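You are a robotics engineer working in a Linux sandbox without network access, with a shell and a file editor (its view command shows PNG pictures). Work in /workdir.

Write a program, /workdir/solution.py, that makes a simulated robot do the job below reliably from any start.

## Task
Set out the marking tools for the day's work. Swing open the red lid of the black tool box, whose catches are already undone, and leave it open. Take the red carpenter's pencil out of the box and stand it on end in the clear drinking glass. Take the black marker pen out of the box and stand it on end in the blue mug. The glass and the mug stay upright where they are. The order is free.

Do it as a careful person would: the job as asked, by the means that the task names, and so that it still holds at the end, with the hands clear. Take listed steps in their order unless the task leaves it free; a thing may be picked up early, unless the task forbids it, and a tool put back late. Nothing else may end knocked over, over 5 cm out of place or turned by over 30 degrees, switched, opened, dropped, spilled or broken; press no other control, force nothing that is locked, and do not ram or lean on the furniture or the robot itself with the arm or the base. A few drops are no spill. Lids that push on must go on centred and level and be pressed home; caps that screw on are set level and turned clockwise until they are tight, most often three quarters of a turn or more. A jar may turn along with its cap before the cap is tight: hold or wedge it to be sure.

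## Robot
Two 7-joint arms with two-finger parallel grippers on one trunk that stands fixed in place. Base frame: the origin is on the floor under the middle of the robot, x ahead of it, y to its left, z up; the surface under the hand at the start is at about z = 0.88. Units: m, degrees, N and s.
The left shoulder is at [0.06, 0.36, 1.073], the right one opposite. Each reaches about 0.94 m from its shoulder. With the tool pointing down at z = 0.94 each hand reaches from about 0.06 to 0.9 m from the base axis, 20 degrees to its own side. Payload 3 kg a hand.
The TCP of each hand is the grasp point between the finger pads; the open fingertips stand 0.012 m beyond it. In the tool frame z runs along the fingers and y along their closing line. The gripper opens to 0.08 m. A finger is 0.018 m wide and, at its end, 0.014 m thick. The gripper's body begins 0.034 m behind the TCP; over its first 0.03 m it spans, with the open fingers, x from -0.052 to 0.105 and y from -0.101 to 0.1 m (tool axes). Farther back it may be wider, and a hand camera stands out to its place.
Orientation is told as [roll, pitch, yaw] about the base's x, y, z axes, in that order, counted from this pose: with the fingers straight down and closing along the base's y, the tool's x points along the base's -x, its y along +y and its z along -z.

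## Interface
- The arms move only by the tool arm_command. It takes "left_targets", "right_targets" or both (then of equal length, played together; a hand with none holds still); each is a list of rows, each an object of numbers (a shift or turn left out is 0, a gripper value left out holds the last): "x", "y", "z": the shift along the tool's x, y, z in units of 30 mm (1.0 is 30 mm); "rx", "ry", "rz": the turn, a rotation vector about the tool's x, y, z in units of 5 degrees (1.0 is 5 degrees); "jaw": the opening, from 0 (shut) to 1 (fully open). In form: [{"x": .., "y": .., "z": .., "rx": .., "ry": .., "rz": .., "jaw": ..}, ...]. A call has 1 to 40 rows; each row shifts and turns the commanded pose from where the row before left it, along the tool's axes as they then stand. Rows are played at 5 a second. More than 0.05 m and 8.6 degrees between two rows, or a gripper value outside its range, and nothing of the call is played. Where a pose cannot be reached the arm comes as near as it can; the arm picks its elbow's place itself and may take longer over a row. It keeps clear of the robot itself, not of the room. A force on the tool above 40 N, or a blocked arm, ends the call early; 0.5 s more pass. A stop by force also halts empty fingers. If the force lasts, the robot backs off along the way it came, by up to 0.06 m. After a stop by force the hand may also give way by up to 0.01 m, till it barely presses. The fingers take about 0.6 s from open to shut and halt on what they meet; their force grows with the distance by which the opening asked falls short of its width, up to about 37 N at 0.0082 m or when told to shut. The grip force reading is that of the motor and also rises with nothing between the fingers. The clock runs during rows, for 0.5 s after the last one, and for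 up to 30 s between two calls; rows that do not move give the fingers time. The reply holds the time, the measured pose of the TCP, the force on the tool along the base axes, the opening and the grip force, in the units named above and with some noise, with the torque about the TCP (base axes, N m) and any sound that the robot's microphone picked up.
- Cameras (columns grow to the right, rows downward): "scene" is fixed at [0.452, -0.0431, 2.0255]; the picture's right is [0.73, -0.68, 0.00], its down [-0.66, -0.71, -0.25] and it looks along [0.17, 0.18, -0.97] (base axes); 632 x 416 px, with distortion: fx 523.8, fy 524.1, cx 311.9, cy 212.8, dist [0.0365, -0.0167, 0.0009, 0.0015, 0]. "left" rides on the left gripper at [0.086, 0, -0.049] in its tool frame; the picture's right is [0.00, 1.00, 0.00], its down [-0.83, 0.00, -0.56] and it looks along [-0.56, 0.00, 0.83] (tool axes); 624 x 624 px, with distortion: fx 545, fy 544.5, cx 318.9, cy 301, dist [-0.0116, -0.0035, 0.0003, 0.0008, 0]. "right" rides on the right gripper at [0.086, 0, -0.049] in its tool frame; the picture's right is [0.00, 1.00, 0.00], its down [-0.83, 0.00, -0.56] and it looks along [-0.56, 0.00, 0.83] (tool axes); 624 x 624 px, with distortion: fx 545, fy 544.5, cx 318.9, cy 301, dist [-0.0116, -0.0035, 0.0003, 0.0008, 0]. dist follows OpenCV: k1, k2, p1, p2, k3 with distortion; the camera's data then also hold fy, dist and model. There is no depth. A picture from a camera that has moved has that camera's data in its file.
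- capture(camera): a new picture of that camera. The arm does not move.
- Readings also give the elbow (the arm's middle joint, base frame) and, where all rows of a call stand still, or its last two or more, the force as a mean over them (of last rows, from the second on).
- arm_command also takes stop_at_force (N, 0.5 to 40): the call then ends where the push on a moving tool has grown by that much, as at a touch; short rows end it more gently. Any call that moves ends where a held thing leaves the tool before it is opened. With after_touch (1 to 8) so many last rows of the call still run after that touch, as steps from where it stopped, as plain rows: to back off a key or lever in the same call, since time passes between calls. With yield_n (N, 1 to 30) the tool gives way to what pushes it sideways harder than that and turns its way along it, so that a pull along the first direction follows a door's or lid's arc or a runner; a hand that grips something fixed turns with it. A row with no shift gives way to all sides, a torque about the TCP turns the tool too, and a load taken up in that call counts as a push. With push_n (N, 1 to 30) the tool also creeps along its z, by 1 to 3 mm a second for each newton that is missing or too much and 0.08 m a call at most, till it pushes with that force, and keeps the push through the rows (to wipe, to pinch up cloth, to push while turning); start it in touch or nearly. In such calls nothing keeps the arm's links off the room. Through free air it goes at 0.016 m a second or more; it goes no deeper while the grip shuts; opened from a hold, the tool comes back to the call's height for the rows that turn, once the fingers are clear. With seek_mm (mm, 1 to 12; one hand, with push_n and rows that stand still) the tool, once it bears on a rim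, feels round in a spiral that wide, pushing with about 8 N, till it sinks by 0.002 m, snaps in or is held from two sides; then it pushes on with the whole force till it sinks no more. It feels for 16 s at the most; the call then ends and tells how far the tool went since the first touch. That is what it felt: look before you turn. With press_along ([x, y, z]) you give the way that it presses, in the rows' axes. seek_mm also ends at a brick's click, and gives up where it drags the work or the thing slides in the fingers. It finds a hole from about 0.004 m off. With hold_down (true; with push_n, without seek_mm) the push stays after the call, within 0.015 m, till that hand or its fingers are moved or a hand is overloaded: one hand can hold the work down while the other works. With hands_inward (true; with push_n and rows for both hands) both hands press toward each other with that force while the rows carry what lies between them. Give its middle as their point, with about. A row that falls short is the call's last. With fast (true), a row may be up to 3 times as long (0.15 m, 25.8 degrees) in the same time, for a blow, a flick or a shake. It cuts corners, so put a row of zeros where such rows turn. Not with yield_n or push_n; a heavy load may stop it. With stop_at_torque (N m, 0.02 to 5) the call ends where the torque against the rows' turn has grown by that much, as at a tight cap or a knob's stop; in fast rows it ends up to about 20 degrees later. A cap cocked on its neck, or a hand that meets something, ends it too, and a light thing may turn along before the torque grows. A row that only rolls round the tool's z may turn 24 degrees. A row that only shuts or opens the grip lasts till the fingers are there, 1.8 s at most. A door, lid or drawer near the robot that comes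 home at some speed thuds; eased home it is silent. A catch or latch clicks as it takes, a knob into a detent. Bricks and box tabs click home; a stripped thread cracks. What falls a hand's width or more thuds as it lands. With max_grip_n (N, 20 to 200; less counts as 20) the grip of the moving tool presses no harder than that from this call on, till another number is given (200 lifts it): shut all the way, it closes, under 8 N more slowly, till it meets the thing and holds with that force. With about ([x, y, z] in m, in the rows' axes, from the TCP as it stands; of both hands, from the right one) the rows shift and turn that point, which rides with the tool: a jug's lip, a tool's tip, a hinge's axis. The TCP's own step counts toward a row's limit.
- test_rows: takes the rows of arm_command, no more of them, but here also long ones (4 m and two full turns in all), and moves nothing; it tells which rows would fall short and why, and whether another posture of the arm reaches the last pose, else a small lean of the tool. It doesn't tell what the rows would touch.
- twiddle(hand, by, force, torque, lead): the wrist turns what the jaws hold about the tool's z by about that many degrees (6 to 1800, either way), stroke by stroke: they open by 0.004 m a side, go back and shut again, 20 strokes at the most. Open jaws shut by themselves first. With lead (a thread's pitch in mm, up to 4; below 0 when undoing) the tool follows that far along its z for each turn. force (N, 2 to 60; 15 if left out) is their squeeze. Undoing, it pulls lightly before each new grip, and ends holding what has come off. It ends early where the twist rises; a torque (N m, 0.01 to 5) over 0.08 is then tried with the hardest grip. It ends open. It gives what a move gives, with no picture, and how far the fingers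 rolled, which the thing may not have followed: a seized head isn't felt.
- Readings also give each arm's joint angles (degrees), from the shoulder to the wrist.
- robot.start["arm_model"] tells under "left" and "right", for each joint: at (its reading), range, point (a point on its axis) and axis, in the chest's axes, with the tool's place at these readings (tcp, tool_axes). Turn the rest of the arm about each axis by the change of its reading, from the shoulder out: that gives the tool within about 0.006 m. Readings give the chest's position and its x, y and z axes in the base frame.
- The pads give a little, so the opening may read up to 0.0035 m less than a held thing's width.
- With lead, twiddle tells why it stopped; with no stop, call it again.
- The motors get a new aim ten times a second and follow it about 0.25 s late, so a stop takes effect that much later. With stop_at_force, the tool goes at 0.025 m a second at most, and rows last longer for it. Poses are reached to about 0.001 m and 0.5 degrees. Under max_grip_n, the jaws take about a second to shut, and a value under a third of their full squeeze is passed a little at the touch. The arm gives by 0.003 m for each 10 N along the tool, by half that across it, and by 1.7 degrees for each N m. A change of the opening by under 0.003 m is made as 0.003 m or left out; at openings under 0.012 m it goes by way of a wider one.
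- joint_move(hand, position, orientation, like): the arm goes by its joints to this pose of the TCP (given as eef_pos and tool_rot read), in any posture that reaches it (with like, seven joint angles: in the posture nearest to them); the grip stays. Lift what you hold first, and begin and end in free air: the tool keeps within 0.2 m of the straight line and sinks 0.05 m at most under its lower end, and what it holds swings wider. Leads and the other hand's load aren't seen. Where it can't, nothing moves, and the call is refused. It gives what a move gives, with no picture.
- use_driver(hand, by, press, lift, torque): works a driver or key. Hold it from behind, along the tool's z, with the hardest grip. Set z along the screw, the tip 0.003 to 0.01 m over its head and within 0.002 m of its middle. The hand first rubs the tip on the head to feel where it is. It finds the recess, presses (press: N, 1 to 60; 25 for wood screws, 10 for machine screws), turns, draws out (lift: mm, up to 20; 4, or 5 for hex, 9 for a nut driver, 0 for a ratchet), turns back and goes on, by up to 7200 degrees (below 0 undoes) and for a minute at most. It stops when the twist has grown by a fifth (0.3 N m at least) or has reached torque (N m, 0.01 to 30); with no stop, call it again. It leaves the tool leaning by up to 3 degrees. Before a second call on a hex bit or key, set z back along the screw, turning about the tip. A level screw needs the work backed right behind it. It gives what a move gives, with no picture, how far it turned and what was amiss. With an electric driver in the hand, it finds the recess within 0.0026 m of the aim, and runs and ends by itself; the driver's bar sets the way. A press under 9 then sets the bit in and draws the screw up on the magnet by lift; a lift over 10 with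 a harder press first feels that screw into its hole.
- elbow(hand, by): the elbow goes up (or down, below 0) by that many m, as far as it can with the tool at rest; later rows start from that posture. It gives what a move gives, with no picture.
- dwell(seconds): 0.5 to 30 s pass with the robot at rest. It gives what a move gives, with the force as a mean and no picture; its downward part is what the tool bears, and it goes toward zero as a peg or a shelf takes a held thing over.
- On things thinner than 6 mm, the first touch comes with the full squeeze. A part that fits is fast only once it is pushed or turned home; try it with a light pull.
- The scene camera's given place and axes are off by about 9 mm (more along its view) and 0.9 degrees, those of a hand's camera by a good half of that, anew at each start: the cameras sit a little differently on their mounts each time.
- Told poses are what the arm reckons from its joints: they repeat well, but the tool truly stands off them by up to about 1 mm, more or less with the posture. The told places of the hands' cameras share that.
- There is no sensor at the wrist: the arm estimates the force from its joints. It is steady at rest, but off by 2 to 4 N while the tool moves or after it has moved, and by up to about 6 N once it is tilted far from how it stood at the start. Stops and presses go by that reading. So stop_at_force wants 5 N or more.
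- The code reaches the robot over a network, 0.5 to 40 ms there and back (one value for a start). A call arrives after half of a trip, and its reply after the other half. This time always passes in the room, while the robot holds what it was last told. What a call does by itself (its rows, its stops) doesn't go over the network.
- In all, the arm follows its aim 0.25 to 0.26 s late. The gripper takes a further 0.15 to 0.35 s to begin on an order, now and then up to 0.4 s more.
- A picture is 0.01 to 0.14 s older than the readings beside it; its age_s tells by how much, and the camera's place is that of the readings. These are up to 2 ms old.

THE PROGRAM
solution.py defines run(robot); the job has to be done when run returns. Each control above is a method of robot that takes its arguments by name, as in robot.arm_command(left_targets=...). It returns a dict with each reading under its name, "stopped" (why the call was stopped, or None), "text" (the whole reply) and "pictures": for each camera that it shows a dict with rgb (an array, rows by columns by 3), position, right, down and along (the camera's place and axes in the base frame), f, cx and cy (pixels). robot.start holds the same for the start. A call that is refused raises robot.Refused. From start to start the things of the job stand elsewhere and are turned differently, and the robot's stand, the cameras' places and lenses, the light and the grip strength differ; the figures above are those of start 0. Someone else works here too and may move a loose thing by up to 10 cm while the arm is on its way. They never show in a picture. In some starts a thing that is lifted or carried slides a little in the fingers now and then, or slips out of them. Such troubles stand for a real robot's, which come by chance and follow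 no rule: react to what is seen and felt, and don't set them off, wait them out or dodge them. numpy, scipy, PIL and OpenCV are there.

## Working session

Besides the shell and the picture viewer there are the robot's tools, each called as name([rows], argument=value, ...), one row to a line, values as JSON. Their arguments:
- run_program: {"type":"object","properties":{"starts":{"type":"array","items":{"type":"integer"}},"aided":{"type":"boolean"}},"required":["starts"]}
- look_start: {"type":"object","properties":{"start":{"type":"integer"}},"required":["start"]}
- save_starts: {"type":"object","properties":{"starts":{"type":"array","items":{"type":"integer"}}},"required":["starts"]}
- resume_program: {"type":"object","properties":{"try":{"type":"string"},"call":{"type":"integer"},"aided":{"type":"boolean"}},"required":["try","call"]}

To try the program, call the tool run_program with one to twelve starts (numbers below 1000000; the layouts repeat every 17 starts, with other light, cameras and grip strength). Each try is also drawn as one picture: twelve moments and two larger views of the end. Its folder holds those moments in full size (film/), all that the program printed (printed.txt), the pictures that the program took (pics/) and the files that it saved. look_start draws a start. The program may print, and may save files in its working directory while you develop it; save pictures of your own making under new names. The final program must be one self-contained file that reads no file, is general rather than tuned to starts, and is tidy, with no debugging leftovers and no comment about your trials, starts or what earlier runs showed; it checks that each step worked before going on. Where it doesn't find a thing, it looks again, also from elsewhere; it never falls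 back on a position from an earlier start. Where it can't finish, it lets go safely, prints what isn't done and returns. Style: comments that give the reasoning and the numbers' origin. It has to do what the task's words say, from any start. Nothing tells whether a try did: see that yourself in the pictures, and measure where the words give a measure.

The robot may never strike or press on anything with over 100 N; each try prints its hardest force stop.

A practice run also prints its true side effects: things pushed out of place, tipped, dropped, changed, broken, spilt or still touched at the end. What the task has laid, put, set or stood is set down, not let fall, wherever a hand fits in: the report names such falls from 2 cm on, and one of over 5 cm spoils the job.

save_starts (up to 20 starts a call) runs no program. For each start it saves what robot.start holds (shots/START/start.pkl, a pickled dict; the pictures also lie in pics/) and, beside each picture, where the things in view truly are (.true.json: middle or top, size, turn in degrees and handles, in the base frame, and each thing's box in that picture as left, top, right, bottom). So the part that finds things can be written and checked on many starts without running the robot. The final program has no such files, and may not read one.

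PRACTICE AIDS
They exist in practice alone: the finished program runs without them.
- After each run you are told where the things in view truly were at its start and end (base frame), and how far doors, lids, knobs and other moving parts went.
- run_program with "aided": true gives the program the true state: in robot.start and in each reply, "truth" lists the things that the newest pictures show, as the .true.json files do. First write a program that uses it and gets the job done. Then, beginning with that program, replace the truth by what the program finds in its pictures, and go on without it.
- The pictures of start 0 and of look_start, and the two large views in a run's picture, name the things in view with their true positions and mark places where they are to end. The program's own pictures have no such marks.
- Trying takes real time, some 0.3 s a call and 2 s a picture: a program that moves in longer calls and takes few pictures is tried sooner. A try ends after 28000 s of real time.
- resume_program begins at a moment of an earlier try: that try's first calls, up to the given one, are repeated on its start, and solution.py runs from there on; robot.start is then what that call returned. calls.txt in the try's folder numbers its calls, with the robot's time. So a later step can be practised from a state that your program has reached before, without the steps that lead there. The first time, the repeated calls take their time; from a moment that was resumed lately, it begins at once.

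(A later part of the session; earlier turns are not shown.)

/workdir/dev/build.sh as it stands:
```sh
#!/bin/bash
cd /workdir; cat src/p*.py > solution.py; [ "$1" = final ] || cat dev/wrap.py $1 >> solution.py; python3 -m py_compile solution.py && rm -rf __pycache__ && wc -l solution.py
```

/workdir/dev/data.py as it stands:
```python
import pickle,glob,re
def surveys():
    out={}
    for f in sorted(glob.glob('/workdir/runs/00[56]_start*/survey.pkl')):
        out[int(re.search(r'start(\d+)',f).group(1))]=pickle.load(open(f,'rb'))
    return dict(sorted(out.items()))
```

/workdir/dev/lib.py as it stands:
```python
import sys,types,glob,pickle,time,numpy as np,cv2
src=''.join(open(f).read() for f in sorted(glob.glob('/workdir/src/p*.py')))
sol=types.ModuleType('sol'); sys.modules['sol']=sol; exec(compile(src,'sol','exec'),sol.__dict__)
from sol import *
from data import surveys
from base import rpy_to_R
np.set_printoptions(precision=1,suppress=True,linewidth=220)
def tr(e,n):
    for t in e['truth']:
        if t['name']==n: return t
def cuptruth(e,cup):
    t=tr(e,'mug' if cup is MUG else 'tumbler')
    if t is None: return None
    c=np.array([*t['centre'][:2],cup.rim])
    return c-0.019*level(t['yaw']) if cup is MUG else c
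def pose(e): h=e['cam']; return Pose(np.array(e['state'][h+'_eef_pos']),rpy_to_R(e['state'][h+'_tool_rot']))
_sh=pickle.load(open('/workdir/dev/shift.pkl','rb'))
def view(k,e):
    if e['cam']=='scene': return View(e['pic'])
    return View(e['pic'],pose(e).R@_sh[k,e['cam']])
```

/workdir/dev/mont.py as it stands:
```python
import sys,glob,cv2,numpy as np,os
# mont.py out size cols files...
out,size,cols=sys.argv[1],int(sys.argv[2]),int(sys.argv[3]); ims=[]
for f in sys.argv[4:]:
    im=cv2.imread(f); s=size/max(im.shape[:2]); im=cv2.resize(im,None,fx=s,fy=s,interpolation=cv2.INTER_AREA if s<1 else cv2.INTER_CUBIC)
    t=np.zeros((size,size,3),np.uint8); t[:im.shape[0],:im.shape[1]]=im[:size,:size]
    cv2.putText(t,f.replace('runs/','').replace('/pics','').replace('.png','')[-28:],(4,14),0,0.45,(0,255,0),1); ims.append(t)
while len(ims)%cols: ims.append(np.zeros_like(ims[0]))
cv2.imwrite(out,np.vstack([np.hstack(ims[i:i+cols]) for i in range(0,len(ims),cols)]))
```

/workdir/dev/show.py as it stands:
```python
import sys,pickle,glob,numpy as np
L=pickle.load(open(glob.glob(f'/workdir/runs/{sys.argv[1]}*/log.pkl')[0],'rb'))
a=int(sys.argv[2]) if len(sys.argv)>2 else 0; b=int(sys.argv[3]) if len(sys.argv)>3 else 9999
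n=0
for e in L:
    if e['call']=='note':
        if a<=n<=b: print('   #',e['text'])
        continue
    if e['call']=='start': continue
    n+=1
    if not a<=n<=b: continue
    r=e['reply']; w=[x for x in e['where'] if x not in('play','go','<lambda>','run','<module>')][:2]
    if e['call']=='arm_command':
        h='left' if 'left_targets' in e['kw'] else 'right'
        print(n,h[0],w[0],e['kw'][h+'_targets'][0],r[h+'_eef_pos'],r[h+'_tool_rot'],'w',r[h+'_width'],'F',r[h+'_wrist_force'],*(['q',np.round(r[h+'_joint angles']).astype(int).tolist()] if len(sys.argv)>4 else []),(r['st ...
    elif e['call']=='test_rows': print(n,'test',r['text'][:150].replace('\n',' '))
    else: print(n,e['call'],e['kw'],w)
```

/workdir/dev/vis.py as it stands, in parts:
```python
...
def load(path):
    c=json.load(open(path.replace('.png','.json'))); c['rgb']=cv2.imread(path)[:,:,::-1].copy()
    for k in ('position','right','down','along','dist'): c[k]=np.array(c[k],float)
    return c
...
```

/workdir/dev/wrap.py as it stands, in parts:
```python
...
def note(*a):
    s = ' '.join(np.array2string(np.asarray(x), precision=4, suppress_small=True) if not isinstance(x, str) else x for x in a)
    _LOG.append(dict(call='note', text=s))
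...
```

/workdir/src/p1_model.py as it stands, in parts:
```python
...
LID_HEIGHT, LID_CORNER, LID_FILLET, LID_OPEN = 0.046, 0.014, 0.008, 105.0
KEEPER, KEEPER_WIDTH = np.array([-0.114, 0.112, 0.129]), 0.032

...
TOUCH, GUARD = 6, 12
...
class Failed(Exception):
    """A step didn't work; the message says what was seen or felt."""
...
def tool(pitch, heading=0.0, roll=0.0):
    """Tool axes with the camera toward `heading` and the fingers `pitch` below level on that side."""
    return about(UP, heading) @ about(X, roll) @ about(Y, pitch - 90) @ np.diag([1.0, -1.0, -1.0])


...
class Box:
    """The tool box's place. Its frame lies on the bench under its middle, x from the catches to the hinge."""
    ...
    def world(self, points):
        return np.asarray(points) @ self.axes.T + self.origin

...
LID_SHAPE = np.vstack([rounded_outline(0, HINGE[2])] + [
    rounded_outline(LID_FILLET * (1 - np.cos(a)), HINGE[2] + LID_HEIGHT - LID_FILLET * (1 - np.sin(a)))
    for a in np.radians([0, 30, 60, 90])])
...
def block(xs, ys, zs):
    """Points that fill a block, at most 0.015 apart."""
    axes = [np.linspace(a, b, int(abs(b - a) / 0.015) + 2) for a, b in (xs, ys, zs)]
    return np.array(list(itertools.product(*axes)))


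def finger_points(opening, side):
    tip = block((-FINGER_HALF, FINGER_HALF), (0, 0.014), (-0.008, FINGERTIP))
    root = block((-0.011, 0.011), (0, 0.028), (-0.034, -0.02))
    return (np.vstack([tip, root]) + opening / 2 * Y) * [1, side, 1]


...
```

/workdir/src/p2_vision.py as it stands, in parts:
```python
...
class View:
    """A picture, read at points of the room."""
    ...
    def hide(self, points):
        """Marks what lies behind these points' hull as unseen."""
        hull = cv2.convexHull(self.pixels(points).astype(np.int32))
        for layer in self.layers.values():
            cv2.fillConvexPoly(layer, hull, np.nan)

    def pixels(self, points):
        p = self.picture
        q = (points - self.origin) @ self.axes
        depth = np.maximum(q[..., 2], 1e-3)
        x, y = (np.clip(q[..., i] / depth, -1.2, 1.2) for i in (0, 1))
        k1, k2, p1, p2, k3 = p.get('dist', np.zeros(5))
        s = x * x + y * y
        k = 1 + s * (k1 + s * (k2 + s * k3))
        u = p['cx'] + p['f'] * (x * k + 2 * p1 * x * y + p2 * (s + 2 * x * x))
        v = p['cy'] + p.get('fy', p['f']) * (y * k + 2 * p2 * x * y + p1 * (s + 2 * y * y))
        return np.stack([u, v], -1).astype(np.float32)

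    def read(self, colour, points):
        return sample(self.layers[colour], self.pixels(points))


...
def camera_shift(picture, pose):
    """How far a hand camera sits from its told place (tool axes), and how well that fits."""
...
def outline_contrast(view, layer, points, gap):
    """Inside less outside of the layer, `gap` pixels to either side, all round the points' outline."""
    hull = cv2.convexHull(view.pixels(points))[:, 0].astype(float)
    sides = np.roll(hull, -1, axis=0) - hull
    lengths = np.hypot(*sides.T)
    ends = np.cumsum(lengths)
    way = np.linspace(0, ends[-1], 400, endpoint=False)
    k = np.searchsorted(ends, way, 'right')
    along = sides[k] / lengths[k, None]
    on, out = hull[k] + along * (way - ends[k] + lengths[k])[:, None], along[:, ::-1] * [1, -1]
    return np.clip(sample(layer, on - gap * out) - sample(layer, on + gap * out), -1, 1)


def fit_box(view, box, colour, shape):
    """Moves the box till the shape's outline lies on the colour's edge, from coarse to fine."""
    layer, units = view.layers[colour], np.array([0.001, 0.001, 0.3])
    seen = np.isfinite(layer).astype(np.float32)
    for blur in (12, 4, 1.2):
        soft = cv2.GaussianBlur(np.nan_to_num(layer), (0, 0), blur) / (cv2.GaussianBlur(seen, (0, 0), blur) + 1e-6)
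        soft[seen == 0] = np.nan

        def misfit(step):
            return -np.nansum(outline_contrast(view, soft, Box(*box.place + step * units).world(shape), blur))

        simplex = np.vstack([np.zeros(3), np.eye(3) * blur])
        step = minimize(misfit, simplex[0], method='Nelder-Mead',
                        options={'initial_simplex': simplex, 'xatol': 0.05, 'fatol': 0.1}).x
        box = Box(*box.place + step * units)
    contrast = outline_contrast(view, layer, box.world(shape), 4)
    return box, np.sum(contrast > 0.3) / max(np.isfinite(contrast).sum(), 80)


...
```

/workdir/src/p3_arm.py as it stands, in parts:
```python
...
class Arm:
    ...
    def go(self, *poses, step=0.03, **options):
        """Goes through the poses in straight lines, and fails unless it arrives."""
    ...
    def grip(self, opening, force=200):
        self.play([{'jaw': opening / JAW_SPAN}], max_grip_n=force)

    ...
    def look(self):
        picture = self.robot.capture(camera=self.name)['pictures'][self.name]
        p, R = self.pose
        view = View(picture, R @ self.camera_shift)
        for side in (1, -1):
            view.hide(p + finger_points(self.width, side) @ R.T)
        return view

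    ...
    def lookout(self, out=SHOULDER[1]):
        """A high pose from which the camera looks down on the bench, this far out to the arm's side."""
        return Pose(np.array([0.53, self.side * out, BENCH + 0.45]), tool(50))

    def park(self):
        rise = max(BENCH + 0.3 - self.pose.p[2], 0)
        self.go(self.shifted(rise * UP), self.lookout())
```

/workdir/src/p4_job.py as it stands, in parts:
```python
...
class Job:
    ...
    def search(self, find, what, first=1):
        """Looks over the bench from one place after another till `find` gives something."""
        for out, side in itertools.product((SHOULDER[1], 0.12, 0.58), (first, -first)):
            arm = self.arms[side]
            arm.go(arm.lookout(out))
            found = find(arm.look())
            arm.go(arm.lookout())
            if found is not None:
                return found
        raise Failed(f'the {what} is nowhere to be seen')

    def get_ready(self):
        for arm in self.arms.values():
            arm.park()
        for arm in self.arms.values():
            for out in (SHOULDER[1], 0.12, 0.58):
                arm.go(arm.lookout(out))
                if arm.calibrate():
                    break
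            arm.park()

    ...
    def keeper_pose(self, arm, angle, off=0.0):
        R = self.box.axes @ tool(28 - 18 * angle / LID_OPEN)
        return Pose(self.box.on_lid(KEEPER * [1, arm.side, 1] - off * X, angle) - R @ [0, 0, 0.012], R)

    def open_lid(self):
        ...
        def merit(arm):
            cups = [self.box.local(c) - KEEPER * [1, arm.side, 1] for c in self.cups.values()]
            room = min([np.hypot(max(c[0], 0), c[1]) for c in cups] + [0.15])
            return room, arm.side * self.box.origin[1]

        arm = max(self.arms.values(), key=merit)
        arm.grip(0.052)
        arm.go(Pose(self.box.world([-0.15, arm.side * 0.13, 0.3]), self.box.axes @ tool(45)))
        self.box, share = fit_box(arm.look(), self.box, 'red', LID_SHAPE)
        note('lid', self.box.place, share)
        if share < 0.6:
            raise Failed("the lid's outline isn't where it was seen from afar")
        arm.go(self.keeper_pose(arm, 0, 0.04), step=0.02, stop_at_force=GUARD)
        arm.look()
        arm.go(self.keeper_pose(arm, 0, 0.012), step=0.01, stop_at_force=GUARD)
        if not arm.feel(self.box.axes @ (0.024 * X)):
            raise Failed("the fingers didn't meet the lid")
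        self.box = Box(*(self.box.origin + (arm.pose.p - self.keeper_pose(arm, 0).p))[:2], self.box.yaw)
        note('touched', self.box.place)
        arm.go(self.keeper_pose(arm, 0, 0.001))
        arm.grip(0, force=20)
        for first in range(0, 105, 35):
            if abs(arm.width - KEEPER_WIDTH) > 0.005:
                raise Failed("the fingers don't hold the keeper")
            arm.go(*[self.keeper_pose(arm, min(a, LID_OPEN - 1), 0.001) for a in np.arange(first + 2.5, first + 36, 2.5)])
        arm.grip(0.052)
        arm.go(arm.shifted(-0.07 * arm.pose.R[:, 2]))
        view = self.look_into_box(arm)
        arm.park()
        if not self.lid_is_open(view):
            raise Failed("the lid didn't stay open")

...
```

View /workdir/view/a.png

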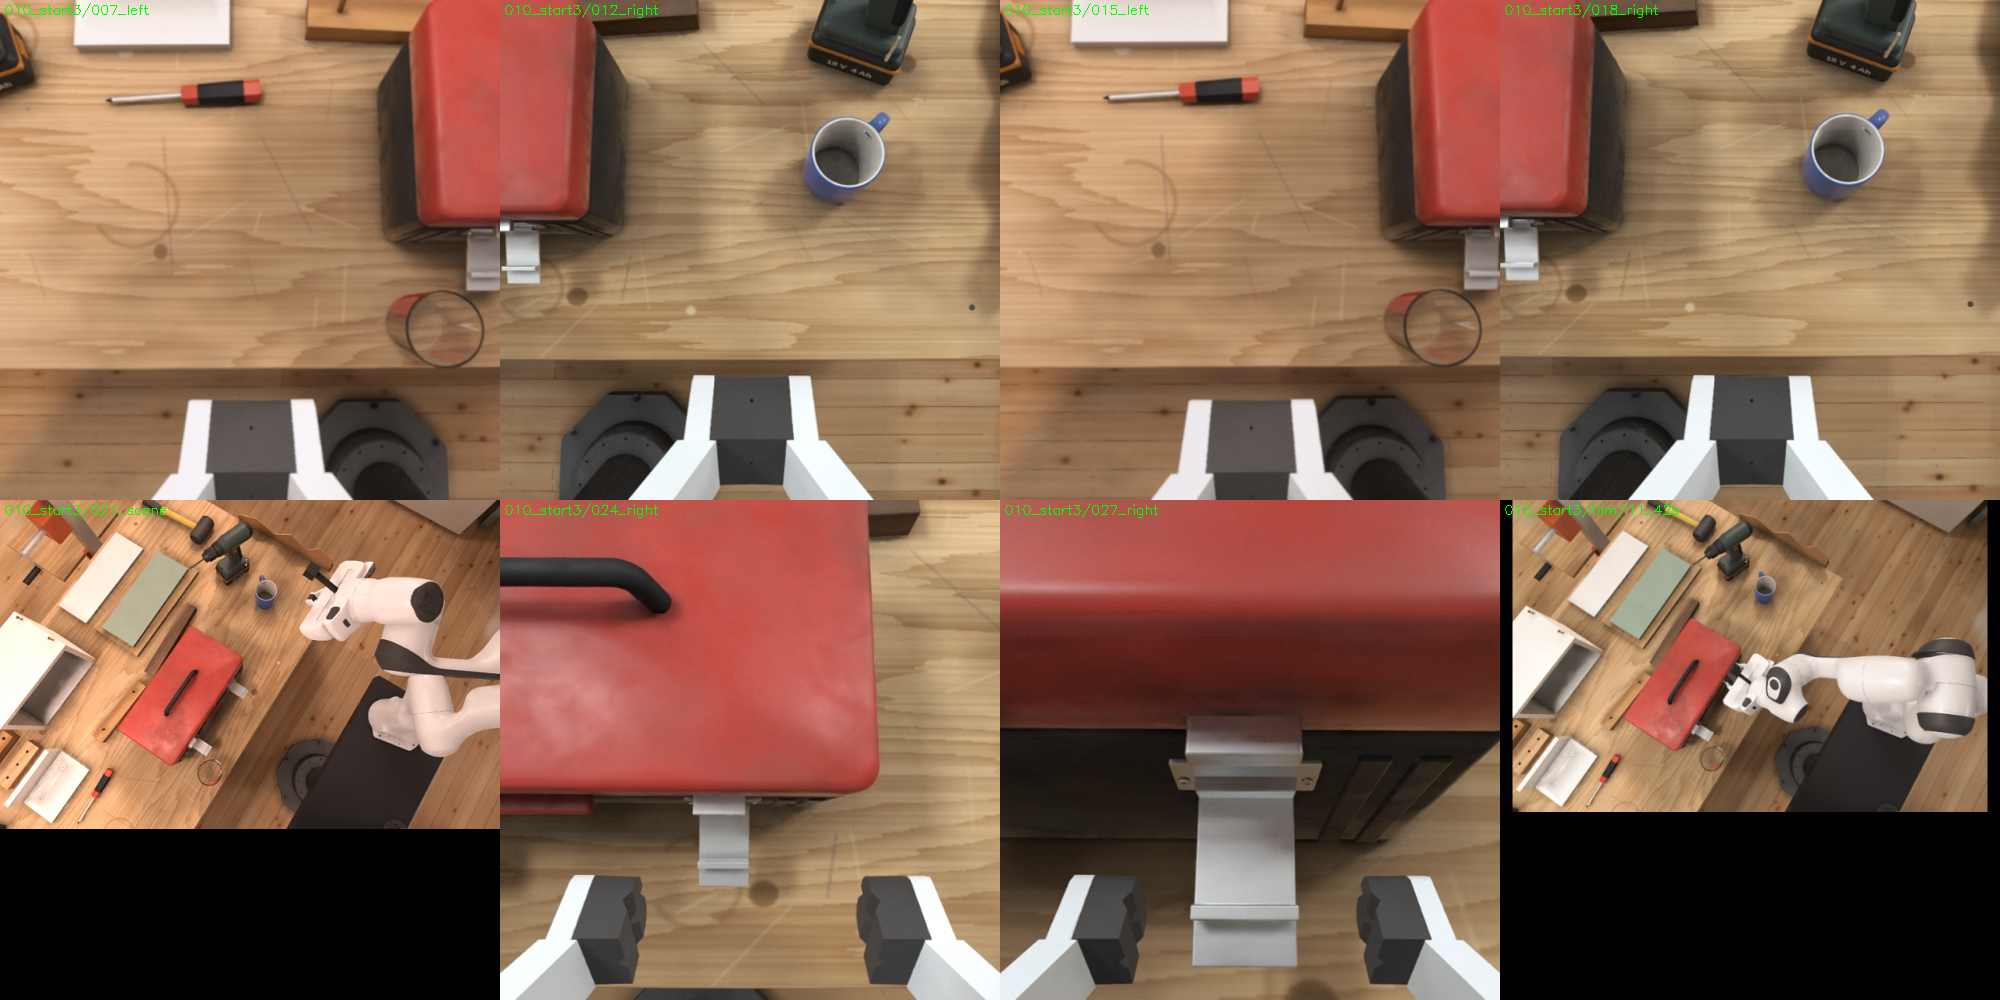

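```bash
cd /workdir/dev; cat >> lib.py <<'E'
import json
def runlog(tag):
    d=glob.glob(f'/workdir/runs/{tag}*')[0]; L=pickle.load(open(d+'/log.pkl','rb'))
    files=[f for f in sorted(glob.glob(d+'/pics/*.png')) if not f.split('/')[-1].startswith('000_')]
    from vis import load
    state={}; shots=[]; shift={}; known={}
    for e in L:
        if e['call']=='note': continue
        r=e['reply']
        for t in r.get('truth',[]): known[t['name']]=t
        if e['call']=='capture':
            f=files[len(shots)]; cam=e['kw']['camera']; assert f.endswith(cam+'.png'),(f,cam)
            shots.append(dict(file=f,cam=cam,where=e['where'],state=dict(state),truth=r.get('truth',[]),known=dict(known),load=(lambda f=f: load(f))))
        else: state.update(r)
    for s in shots:
        if 'calibrate' in s['where']: shift[s['cam']]=camera_shift(s['load'](),pose(s))[0]
        s['shift']=shift.get(s['cam'],np.zeros(3))
    return L,shots
def sview(s,hide=True):
    if s['cam']=='scene': return View(s['load']())
    p,R=pose(s); v=View(s['load'](),R@s['shift'])
    if hide:
        for side in(1,-1): v.hide(p+finger_points(s['state'][s['cam']+'_width'],side)@R.T)
    return v
E
cat > t10.py <<'E'
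from lib import *
L,shots=runlog('010'); np.set_printoptions(precision=4); ims=[]
for s in shots[-2:]:
    v=sview(s); b,sc=fit_box(v,Box(0.733,0,0),'red',LID_SHAPE); print(b.place,sc)
    im=s['load']()['rgb'][...,::-1].copy(); im[np.isnan(v.layers['red'])]//=2
    cv2.polylines(im,[cv2.convexHull(v.pixels(Box(.73,0,0).world(LID_SHAPE))).astype(np.int32)],True,(0,255,0),1)
    for q in v.pixels(Box(.73,0,0).world(block((-.116,-.104),(-.128,-.096),(.125,.133)))): cv2.circle(im,tuple(q.astype(int).tolist()),2,(255,0,0),-1)
    ims.append(im)
cv2.imwrite('../view/a.png',np.hstack(ims))
E
python3 t10.py
```

```text
[ 0.7327 -0.0002  0.0302] 0.8571428571428571
[0.7308 0.0156 0.005 ] 0.5730337078651685
```

View /workdir/view/a.png

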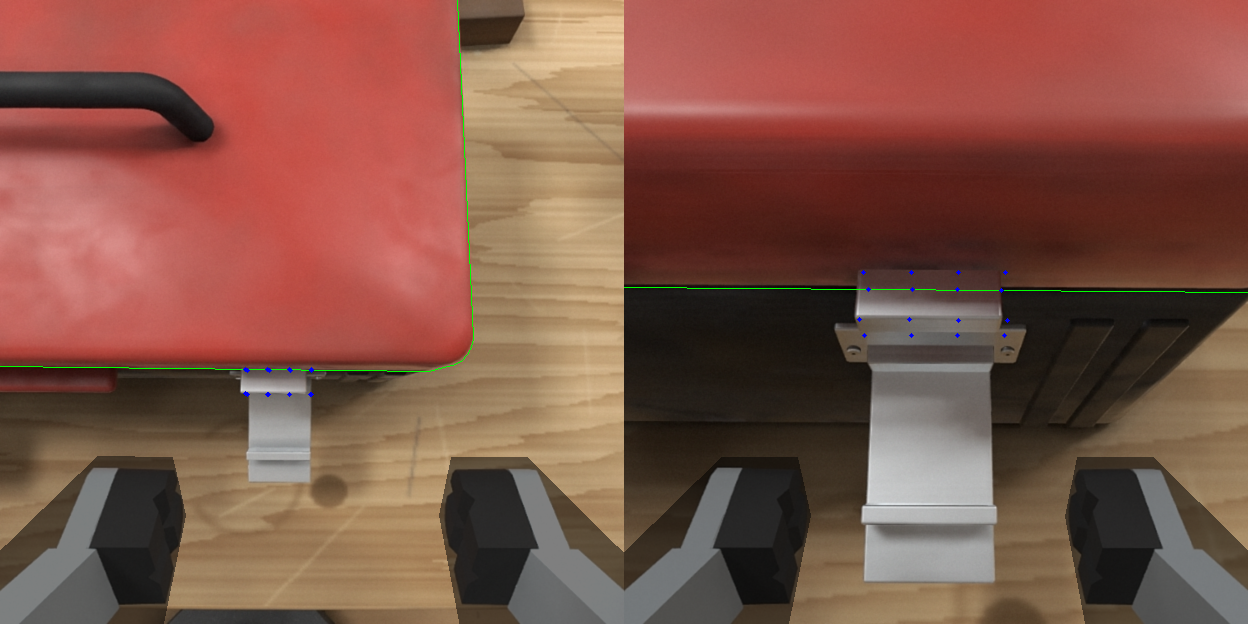

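```bash
cd /workdir/dev; python3 - <<'E'
p='/workdir/src/p2_vision.py'; s=open(p).read()
s=s.replace('''        x, y = (np.clip(q[..., i] / depth, -1.2, 1.2) for i in (0, 1))
''','''        x, y = q[..., 0] / depth, q[..., 1] / depth
''').replace('''        s = x * x + y * y
''','''        s = np.minimum(x * x + y * y, 1.0)
''').replace("np.linspace(0, ends[-1], 400, endpoint=False)","np.linspace(0, ends[-1], 1000, endpoint=False)")
s=s.replace('''            return -np.nansum(outline_contrast(view, soft, Box(*box.place + step * units).world(shape), blur))
''','''            contrast = outline_contrast(view, soft, Box(*box.place + step * units).world(shape), blur)
            return 1e-3 * np.sum((step / blur) ** 2) - np.nansum(contrast) / max(np.isfinite(contrast).sum(), 50)
''').replace("'fatol': 0.1}","'fatol': 1e-3}").replace("max(np.isfinite(contrast).sum(), 80)","max(np.isfinite(contrast).sum(), 50)")
open(p,'w').write(s)
p='/workdir/src/p1_model.py'; s=open(p).read()
s=s.replace("np.array([-0.114, 0.112, 0.129])","np.array([-0.115, 0.112, 0.129])")
open(p,'w').write(s)
p='/workdir/src/p4_job.py'; s=open(p).read()
s=s.replace("tool(28 - 18 * angle / LID_OPEN)","tool(22 - 12 * angle / LID_OPEN)").replace("- R @ [0, 0, 0.012], R)","- R @ [-0.002, 0, 0.006], R)")
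i=s.index("        arm.look()\n        arm.go(self.keeper_pose(arm, 0, 0.012)"); j=s.index("        arm.grip(0, force=20)")
s=s[:i]+'''        self.box, share = fit_box(arm.look(), self.box, 'red', LID_SHAPE)
        note('lid', self.box.place, share)
        if share < 0.6:
            raise Failed("the lid's edge isn't in front of the fingers")
        arm.go(self.keeper_pose(arm, 0, 0.015), self.keeper_pose(arm, 0), step=0.005, stop_at_force=GUARD)
'''+s[j:]
s=s.replace("min(a, LID_OPEN - 1), 0.001)","min(a, LID_OPEN - 1))")
s=s.replace('''        for arm in self.arms.values():
            arm.park()
        for arm in self.arms.values():
            for out''','''        for arm in self.arms.values():
            arm.unwind()
        for arm in self.arms.values():
            for out''')
open(p,'w').write(s)
p='/workdir/src/p3_arm.py'; s=open(p).read()
s=s.replace('''    def park(self):''','''    def unwind(self):
        """Goes to the lookout by the joints, into a posture with the elbow up and every joint far from its ends."""
        p, R = self.lookout()
        angles = Rotation.from_matrix(R @ np.diag([-1.0, 1.0, -1.0])).as_euler('xyz', degrees=True)
        try:
            self.readings.update(self.robot.joint_move(hand=self.name, position=p.tolist(), orientation=angles.tolist(),
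                                                       like=[0, -20, 0, 120, 0, 50, -170]))
        except self.robot.Refused:
            self.park()

    def park(self):''')
open(p,'w').write(s)
E
python3 t10.py; python3 t8.py 2>&1 | head -0; ./build.sh
```

```text
[ 0.7327 -0.0002 -0.0096] 0.8580060422960725
[ 0.7314  0.0024 -0.1745] 0.6692307692307692
705 solution.py
```

run_program(starts=[3], aided=true)

```text
start 3: the program ran to its end; ended at 219 s after 117 calls; force stops 0; side effects: none; picture: runs/011_start3/film.png
truly, at the start (base frame, m): tool box lid middle [0.727, 0.0, 1.044], turned to -0.0 degrees (shut 0.0, open 105.0); tumbler middle [0.525, 0.164, 0.926], turned 143.0 degrees; mug middle [0.717, -0.475, 0.927], turned -44.0 degrees
truly, at the end (base frame, m): tool box lid middle [0.903, 0.002, 1.099], turned to 105.0 degrees (shut 0.0, open 105.0); carpenter pencil middle [0.532, 0.193, 0.966], turned 69.0 degrees; tumbler middle [0.525, 0.164, 0.926], turned 143.0 degrees; marker pen middle [0.702, -0.487, 0.947], turned -99.0 degrees; mug middle [0.717, -0.475, 0.927], turned -44.0 degrees; bench drill chuck middle [0.9, -0.417, 1.096], turned to -0.0 degrees (shut 0.0, open 360.0)
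truly, parts that move: tool box lid turns from 0 (shut) to 105 (open) degrees: -0 at the start, -0 to 105 on the way, 105 at the end; bench drill chuck turns from 0 (shut) to 360 (open) degrees: -0 at the start, -0 to -0 on the way, -0 at the end; right tool box catch turns from 0 (shut) to 100 (open) degrees: 100 at the start, 100 to 100 on the way, 100 at the end; left tool box catch turns from 0 (shut) to 100 (open) degrees: 100 at the start, 100 to 100 on the way, 100 at the end; first old screw head turns from 0 (shut) to 360 (open) degrees: 0 at the start, 0 to 0 on the way, 0 at the end; dowel slides from 0 (shut) to 14 (open) mm: 0 at the start, 0 to 0 on the way, 0 at the end; cam lock turns from 0 (shut) to 180 (open) degrees: 0 at the start, 0 to 0 on the way, 0 at the end; bench drill direction switch slides from -4 (shut) to 4 (open) mm: 4 at the start, 4 to 4 on the way, 4 at the end
```

```bash
cd /workdir; python3 dev/show.py 011 20 200 q | cut -c1-200
```

```text
20 capture {'camera': 'right'} ['look', 'open_lid']
   # lid [ 0.7325  0.0003 -0.015 ] 0.8537
21 r open_lid 9 [0.5734, -0.1123, 1.0135] [0.5, 68.1, -179.6] w 0.0518 F [1.6, 1.2, 1.5] q [-69, -69, 88, 147, -28, -33, -87] 
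22 capture {'camera': 'right'} ['look', 'open_lid']
   # lid [ 0.7304  0.0036 -0.1218] 0.7132
23 r open_lid 9 [0.6103, -0.1078, 1.0132] [0.5, 68.1, -179.6] w 0.0518 F [1.6, 0.9, 2.3] q [-75, -68, 91, 141, -28, -32, -87] 
24 r grip 1 [0.6106, -0.1088, 1.0132] [0.5, 68.1, -179.8] w 0.032 F [3.3, -1.6, 2.4] q [-75, -68, 91, 141, -28, -32, -87] 
25 r open_lid 14 [0.6528, -0.1078, 1.1383] [-0.5, 71.7, 179.3] w 0.032 F [0.9, 0.9, 0.9] q [-76, -53, 82, 131, -40, -23, -91] 
26 r open_lid 14 [0.76, -0.1083, 1.2175] [-0.2, 76.1, 179.8] w 0.032 F [1.5, -0.3, -0.5] q [-97, -43, 95, 106, -44, -14, -95] 
27 r open_lid 14 [0.8887, -0.1089, 1.2201] [0.1, 79.9, 180.0] w 0.032 F [4.0, -1.6, 1.8] q [-132, -48, 125, 72, -42, -5, -101] 
28 r grip 1 [0.8883, -0.1078, 1.2215] [-1.5, 80.3, 178.4] w 0.0518 F [2.5, 1.2, 1.7] q [-132, -48, 123, 72, -41, -6, -100] 
29 r open_lid 3 [0.8201, -0.1075, 1.2319] [-1.5, 80.3, 178.4] w 0.0518 F [3.0, 1.3, 0.6] q [-111, -47, 103, 91, -43, -14, -93] 
30 r look_into_box 7 [0.6441, -0.0166, 1.2311] [0.4, 39.8, -179.7] w 0.0518 F [2.0, 0.9, 2.5] q [-103, -5, 135, 103, -27, 42, -132] 
31 capture {'camera': 'right'} ['look', 'look_into_box']
32 r park 14 [0.5301, -0.3601, 1.3292] [-0.2, 39.9, -179.9] w 0.0518 F [0.6, -0.6, 1.2] q [-121, 51, 143, 127, -49, 62, -146] 
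   # lid red 0.0359 1.
33 l look_into_box 13 [0.6454, 0.0228, 1.2323] [0.3, 40.0, -179.9] w 0.0 F [-1.2, 0.5, 2.3] q [9, 3, 25, 103, -33, 43, -128] 
34 capture {'camera': 'left'} ['look', 'look_into_box']
   # marker [0.7164 0.0526 0.89  ] 0. 0.8393
35 test every row is in reach
36 l grip 1 [0.6454, 0.0232, 1.2319] [0.4, 40.0, -180.0] w 0.04 F [-1.3, 0.8, 2.3] q [9, 3, 25, 104, -33, 43, -128] 
37 l pick 10 [0.7163, 0.0528, 1.0381] [-0.2, 0.0, -179.9] w 0.04 F [0.2, 1.2, 0.0] q [8, 37, 25, 74, -16, 73, -147] 
38 capture {'camera': 'left'} ['look', 'pick']
   # near [0.7184 0.0511 0.89  ] 0. 0.6656
39 test every row is in reach
   # grasp [-0.0121  0.0475  0.0174] [ 0.1736  0.     -0.9848]
40 l pick 2 [0.7187, 0.0515, 1.038] [0.0, 10.2, -179.8] w 0.04 F [-0.4, 0.4, 1.2] q [7, 31, 24, 85, -20, 58, -144] 
41 l pick 13 [0.7186, 0.0508, 0.9117] [0.1, 10.1, -179.9] w 0.04 F [0.5, 0.1, 1.9] q [8, 39, 21, 91, -25, 45, -140] 
42 capture {'camera': 'left'} ['look', 'pick']
43 l feel 11 [0.7188, 0.0516, 0.8974] [0.1, 10.1, -179.9] w 0.04 F [-0.3, 0.4, 2.5] q [8, 40, 21, 91, -25, 44, -139] stopped in row 11 (left hand): the force on the tool changed by as much as was aske
   # floor 0.
44 l pick 1 [0.7187, 0.0517, 0.8985] [0.1, 10.1, -179.9] w 0.04 F [-0.6, 0.3, 2.4] q [8, 40, 21, 91, -25, 44, -139] 
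45 l grip 1 [0.7193, 0.0508, 0.8986] [0.1, 10.1, 179.6] w 0.0099 F [-0.7, -0.2, 2.5] q [8, 40, 21, 91, -25, 44, -140] 
46 capture {'camera': 'left'} ['look', 'pick']
47 l pick 10 [0.7189, 0.0512, 1.0376] [0.1, 10.1, 179.6] w 0.0099 F [0.9, 0.0, 0.8] q [6, 31, 25, 85, -20, 59, -144] 
48 l hand_over 27 [0.6707, 0.0217, 1.1296] [-0.6, -45.0, -89.5] w 0.0099 F [0.8, 1.7, 0.5] q [-5, 19, 30, 96, 40, 55, -88] 
49 capture {'camera': 'left'} ['look', 'hand_over']
50 r grip 1 [0.5302, -0.36, 1.3293] [-0.2, 39.8, 179.9] w 0.0301 F [0.8, 0.6, 0.3] q [-120, 51, 143, 126, -49, 63, -146] 
51 r hand_over 14 [0.6716, -0.0432, 1.2065] [-34.9, -0.3, -179.9] w 0.0301 F [-0.4, 2.1, 3.5] q [-37, 38, 78, 86, -8, 64, -146] 
52 capture {'camera': 'right'} ['look', 'hand_over']
53 r hand_over 11 [0.6711, -0.0114, 1.1648] [-34.8, -0.2, -179.9] w 0.0301 F [0.3, 0.9, 2.2] q [-32, 40, 75, 89, -10, 59, -145] 
54 r grip 1 [0.6711, -0.0118, 1.1647] [-34.8, -0.2, -179.9] w 0.0112 F [-0.5, -0.6, 2.0] q [-32, 40, 75, 89, -10, 59, -145] 
55 l grip 1 [0.6715, 0.0208, 1.1301] [-0.5, -45.0, -89.6] w 0.0358 F [0.5, 0.2, 1.8] q [-5, 19, 30, 96, 40, 55, -88] 
56 l hand_over 3 [0.6707, 0.0637, 1.172] [-0.5, -45.0, -89.6] w 0.0358 F [0.8, 0.6, 0.0] q [-9, 15, 28, 95, 41, 62, -88] 
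57 capture {'camera': 'left'} ['look', 'hand_over']
58 l park 23 [0.5288, 0.3593, 1.3302] [-0.2, 40.3, 179.8] w 0.0358 F [0.0, -0.3, 2.1] q [-13, -37, 10, 130, 10, 46, -188] 
59 r stand 40 [0.683, -0.1669, 1.1387] [0.3, -0.3, -8.7] w 0.0112 F [-0.9, 1.0, 1.9] q [-4, 18, 26, 86, -8, 77, 31] 
60 r stand 15 [0.705, -0.4591, 1.1385] [0.2, -0.3, -8.7] w 0.0112 F [0.0, 1.7, 0.0] q [-21, 17, 14, 86, -4, 77, 2] 
61 capture {'camera': 'right'} ['look', 'stand']
   # mug [ 0.7059 -0.4646  0.975 ] 0.849
62 r stand 1 [0.7058, -0.4641, 1.1385] [-0.1, 0.1, -8.7] w 0.0112 F [0.1, 1.0, 0.5] q [-21, 18, 14, 85, -5, 78, 2] 
63 r stand 5 [0.7065, -0.4649, 1.0962] [-0.1, 0.0, -8.7] w 0.0112 F [-1.2, -0.2, 2.0] q [-21, 19, 14, 90, -5, 72, 2] 
64 capture {'camera': 'right'} ['look', 'stand']
   # mug [ 0.7059 -0.4641  0.975 ] 0.7364
65 r stand 1 [0.7064, -0.4645, 1.0957] [0.1, -0.1, -9.1] w 0.0112 F [-0.8, -0.2, 0.7] q [-21, 18, 14, 91, -4, 71, 3] 
66 r stand 9 [0.7048, -0.4642, 1.0143] [0.1, -0.1, -8.5] w 0.0112 F [0.4, 0.9, 2.2] q [-21, 22, 13, 98, -5, 61, 3] 
67 capture {'camera': 'right'} ['look', 'stand']
68 r stand 4 [0.7014, -0.4938, 1.0043] [9.9, -0.1, -8.8] w 0.0112 F [-0.1, 1.4, 2.4] q [-29, 23, 17, 98, 4, 60, -6] 
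69 r feel 13 [0.7019, -0.4941, 0.9954] [9.8, -0.1, -8.8] w 0.0112 F [-0.3, -0.2, 2.8] q [-29, 24, 17, 98, 4, 59, -6] stopped in row 8 (right hand): the force on the tool changed by as much as was aske
   # stood True 0.003
70 r stand 1 [0.7016, -0.4941, 0.9961] [9.8, -0.1, -8.8] w 0.0112 F [-0.3, -0.4, 2.8] q [-29, 24, 17, 98, 4, 59, -6] 
71 r grip 1 [0.7016, -0.4941, 0.9961] [9.8, -0.1, -8.8] w 0.0301 F [-0.2, -0.4, 2.9] q [-29, 24, 17, 98, 4, 59, -6] 
72 r stand 12 [0.7012, -0.4935, 1.0966] [9.8, -0.1, -8.9] w 0.0301 F [-0.6, 0.3, -0.2] q [-29, 19, 17, 90, 4, 72, -5] 
73 capture {'camera': 'right'} ['look', 'stand']
74 r park 36 [0.5305, -0.3613, 1.3299] [0.2, 39.9, -179.7] w 0.0301 F [0.2, 1.4, 1.0] q [-11, -36, 8, 130, 9, 47, -187] 
75 capture {'camera': 'right'} ['look', 'stand']
76 r look_into_box 13 [0.6458, -0.0152, 1.2321] [-0.2, 40.0, 179.6] w 0.0301 F [-0.8, 1.7, 0.5] q [-20, 7, 56, 102, -39, 46, -124] 
77 capture {'camera': 'right'} ['look', 'look_into_box']
   # pencil [ 0.7269 -0.0439  0.888 ] -1. 0.8494
78 test every row is in reach
79 r grip 1 [0.6459, -0.0159, 1.232] [-0.3, 40.0, 179.6] w 0.04 F [-1.3, 1.8, 0.7] q [-20, 7, 56, 102, -39, 46, -124] 
80 r pick 10 [0.7151, -0.0433, 1.0377] [0.1, -0.1, 178.9] w 0.04 F [-0.5, 0.4, 1.2] q [-6, 46, 50, 71, -34, 78, -137] 
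81 capture {'camera': 'right'} ['look', 'pick']
   # near [ 0.7209 -0.0464  0.888 ] -0.5 0.7946
82 test every row is in reach
   # grasp [-0.0174 -0.05    0.016 ] [ 0.  0. -1.]
83 r pick 1 [0.7128, -0.0466, 1.0387] [0.0, -0.1, 179.4] w 0.04 F [0.1, 0.6, 1.4] q [-7, 45, 51, 73, -34, 78, -138] 
84 r pick 13 [0.7131, -0.0466, 0.9095] [0.0, -0.1, 179.4] w 0.04 F [0.1, 0.0, 2.2] q [-8, 52, 47, 80, -40, 65, -134] 
85 capture {'camera': 'right'} ['look', 'pick']
86 r feel 11 [0.7132, -0.0459, 0.8971] [0.0, -0.1, 179.4] w 0.04 F [0.6, -0.7, 1.5] q [-7, 53, 46, 80, -40, 64, -134] stopped in row 11 (right hand): the force on the tool changed by as much as was as
   # floor 0.0011
87 r pick 1 [0.7137, -0.0467, 0.898] [0.0, -0.1, 179.4] w 0.04 F [0.1, 0.3, 0.9] q [-7, 53, 46, 80, -40, 64, -134] 
88 r grip 1 [0.7134, -0.0465, 0.898] [-0.3, 0.4, 179.4] w 0.0131 F [-0.3, 0.7, 1.1] q [-8, 53, 47, 81, -40, 63, -134] 
89 capture {'camera': 'right'} ['look', 'pick']
90 r pick 10 [0.7135, -0.0456, 1.0381] [0.0, 0.0, 179.5] w 0.0131 F [-1.5, -0.3, 0.6] q [-7, 45, 50, 72, -34, 78, -138] 
91 r hand_over 27 [0.6699, -0.0189, 1.1299] [-0.2, -45.2, 90.7] w 0.0131 F [1.0, 1.1, 3.8] q [-31, 31, 63, 98, 18, 48, -77] 
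92 capture {'camera': 'right'} ['look', 'hand_over']
93 l grip 1 [0.5288, 0.3593, 1.3302] [-0.1, 40.2, -180.0] w 0.0301 F [-2.3, -0.1, 1.3] q [-12, -37, 9, 130, 10, 46, -187] 
94 l hand_over 13 [0.6688, 0.0643, 1.1994] [44.5, 0.4, -179.9] w 0.0301 F [0.1, 0.3, -0.5] q [5, 13, 13, 93, 43, 66, -178] 
95 capture {'camera': 'left'} ['look', 'hand_over']
96 l hand_over 11 [0.6693, 0.0252, 1.1618] [44.3, -0.1, -179.9] w 0.0301 F [1.0, 2.0, 0.7] q [7, 16, 15, 94, 43, 61, -178] 
97 l grip 1 [0.6694, 0.0253, 1.1616] [44.2, -0.1, -179.9] w 0.008 F [1.3, 2.6, 0.4] q [7, 16, 15, 94, 43, 61, -178] 
98 r grip 1 [0.67, -0.0182, 1.1294] [-0.3, -45.2, 90.3] w 0.0358 F [-0.3, 1.4, 3.0] q [-31, 30, 63, 98, 18, 48, -76] 
99 r hand_over 3 [0.6697, -0.0603, 1.1721] [-0.4, -45.2, 90.3] w 0.0358 F [0.8, 2.7, 1.8] q [-38, 26, 67, 97, 21, 55, -78] 
100 capture {'camera': 'right'} ['look', 'hand_over']
101 r park 23 [0.531, -0.3607, 1.3304] [0.1, 39.8, -179.8] w 0.0358 F [0.2, 1.5, 1.6] q [-124, 49, 144, 127, -46, 60, -148] 
102 l stand 40 [0.5222, 0.1671, 1.1686] [-0.1, 0.0, -22.4] w 0.008 F [0.5, -1.2, 0.9] q [31, -11, -8, 116, -1, 74, 1] 
103 capture {'camera': 'left'} ['look', 'stand']
   # glass [0.5204 0.1622 0.972 ] 0.8302
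104 l stand 1 [0.52, 0.1619, 1.1688] [0.3, -0.3, -22.9] w 0.008 F [0.6, 0.1, 0.9] q [31, -11, -7, 117, -2, 74, 2] 
105 l stand 5 [0.5197, 0.1621, 1.1228] [-0.2, 0.1, -22.7] w 0.008 F [2.5, 0.5, 0.8] q [31, -10, -7, 122, -1, 68, 2] 
106 capture {'camera': 'left'} ['look', 'stand']
   # glass [0.5204 0.1627 0.972 ] 0.7424
107 l stand 1 [0.5206, 0.1629, 1.1229] [-0.2, 0.1, -22.7] w 0.008 F [1.7, 0.7, 0.8] q [31, -10, -8, 122, -1, 68, 1] 
108 l stand 8 [0.521, 0.1628, 1.0487] [0.0, 0.1, -22.3] w 0.008 F [-0.2, 1.6, 1.4] q [30, -6, -7, 130, -1, 57, 2] 
109 capture {'camera': 'left'} ['look', 'stand']
110 l stand 5 [0.535, 0.1994, 1.0402] [-9.7, -0.1, -22.5] w 0.008 F [0.2, 0.2, 1.3] q [28, -5, -12, 130, 10, 57, -12] 
111 l feel 13 [0.5359, 0.1992, 1.0321] [-9.6, -0.1, -22.6] w 0.008 F [0.7, 0.2, 1.4] q [28, -5, -12, 130, 10, 56, -12] stopped in row 7 (left hand): the force on the tool changed by as much as was ask
   # stood True 0.0052
112 l stand 1 [0.5357, 0.1993, 1.0331] [-9.6, -0.1, -22.6] w 0.008 F [0.3, 0.1, 1.3] q [28, -5, -12, 130, 10, 56, -12] 
113 l grip 1 [0.5353, 0.1991, 1.033] [-9.6, -0.1, -22.6] w 0.0301 F [0.3, -0.1, 1.0] q [28, -5, -12, 130, 10, 56, -12] 
114 l stand 12 [0.5359, 0.1996, 1.1328] [-9.6, -0.1, -22.6] w 0.0301 F [0.5, 0.5, 0.5] q [27, -10, -11, 120, 8, 70, -9] 
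115 capture {'camera': 'left'} ['look', 'stand']
116 l park 31 [0.5301, 0.3606, 1.33] [0.1, 40.0, -180.0] w 0.0301 F [-0.4, 0.6, 2.0] q [42, -43, -29, 128, -35, 54, -156] 
117 capture {'camera': 'left'} ['look', 'stand']
```

View /workdir/runs/011_start3/film.png

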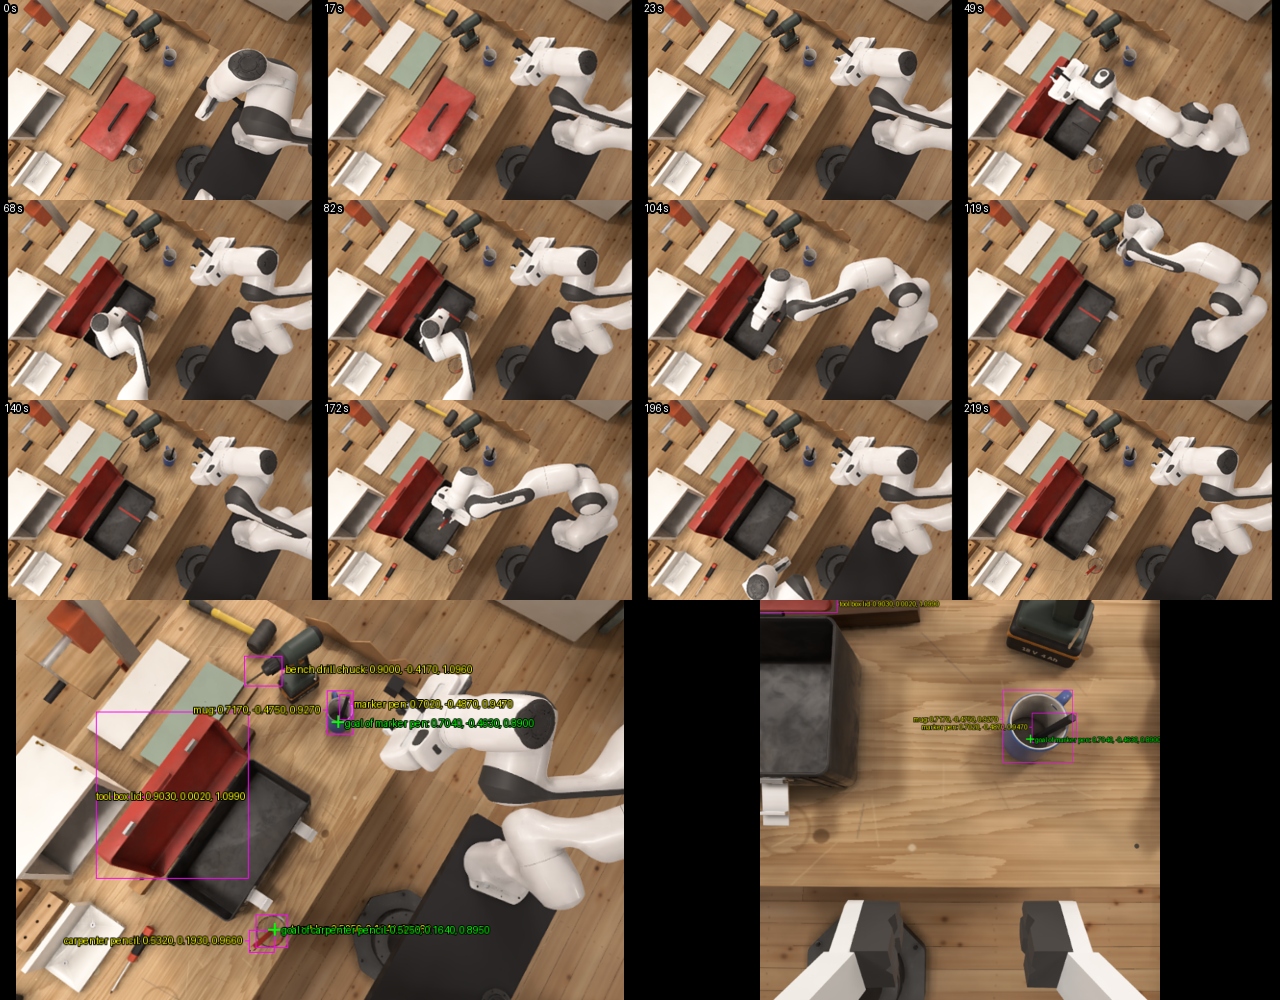

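```bash
cd /workdir; python3 dev/mont.py view/a.png 330 6 $(ls runs/011*/pics/*.png | tail -24)
```

```text
(no output)
```

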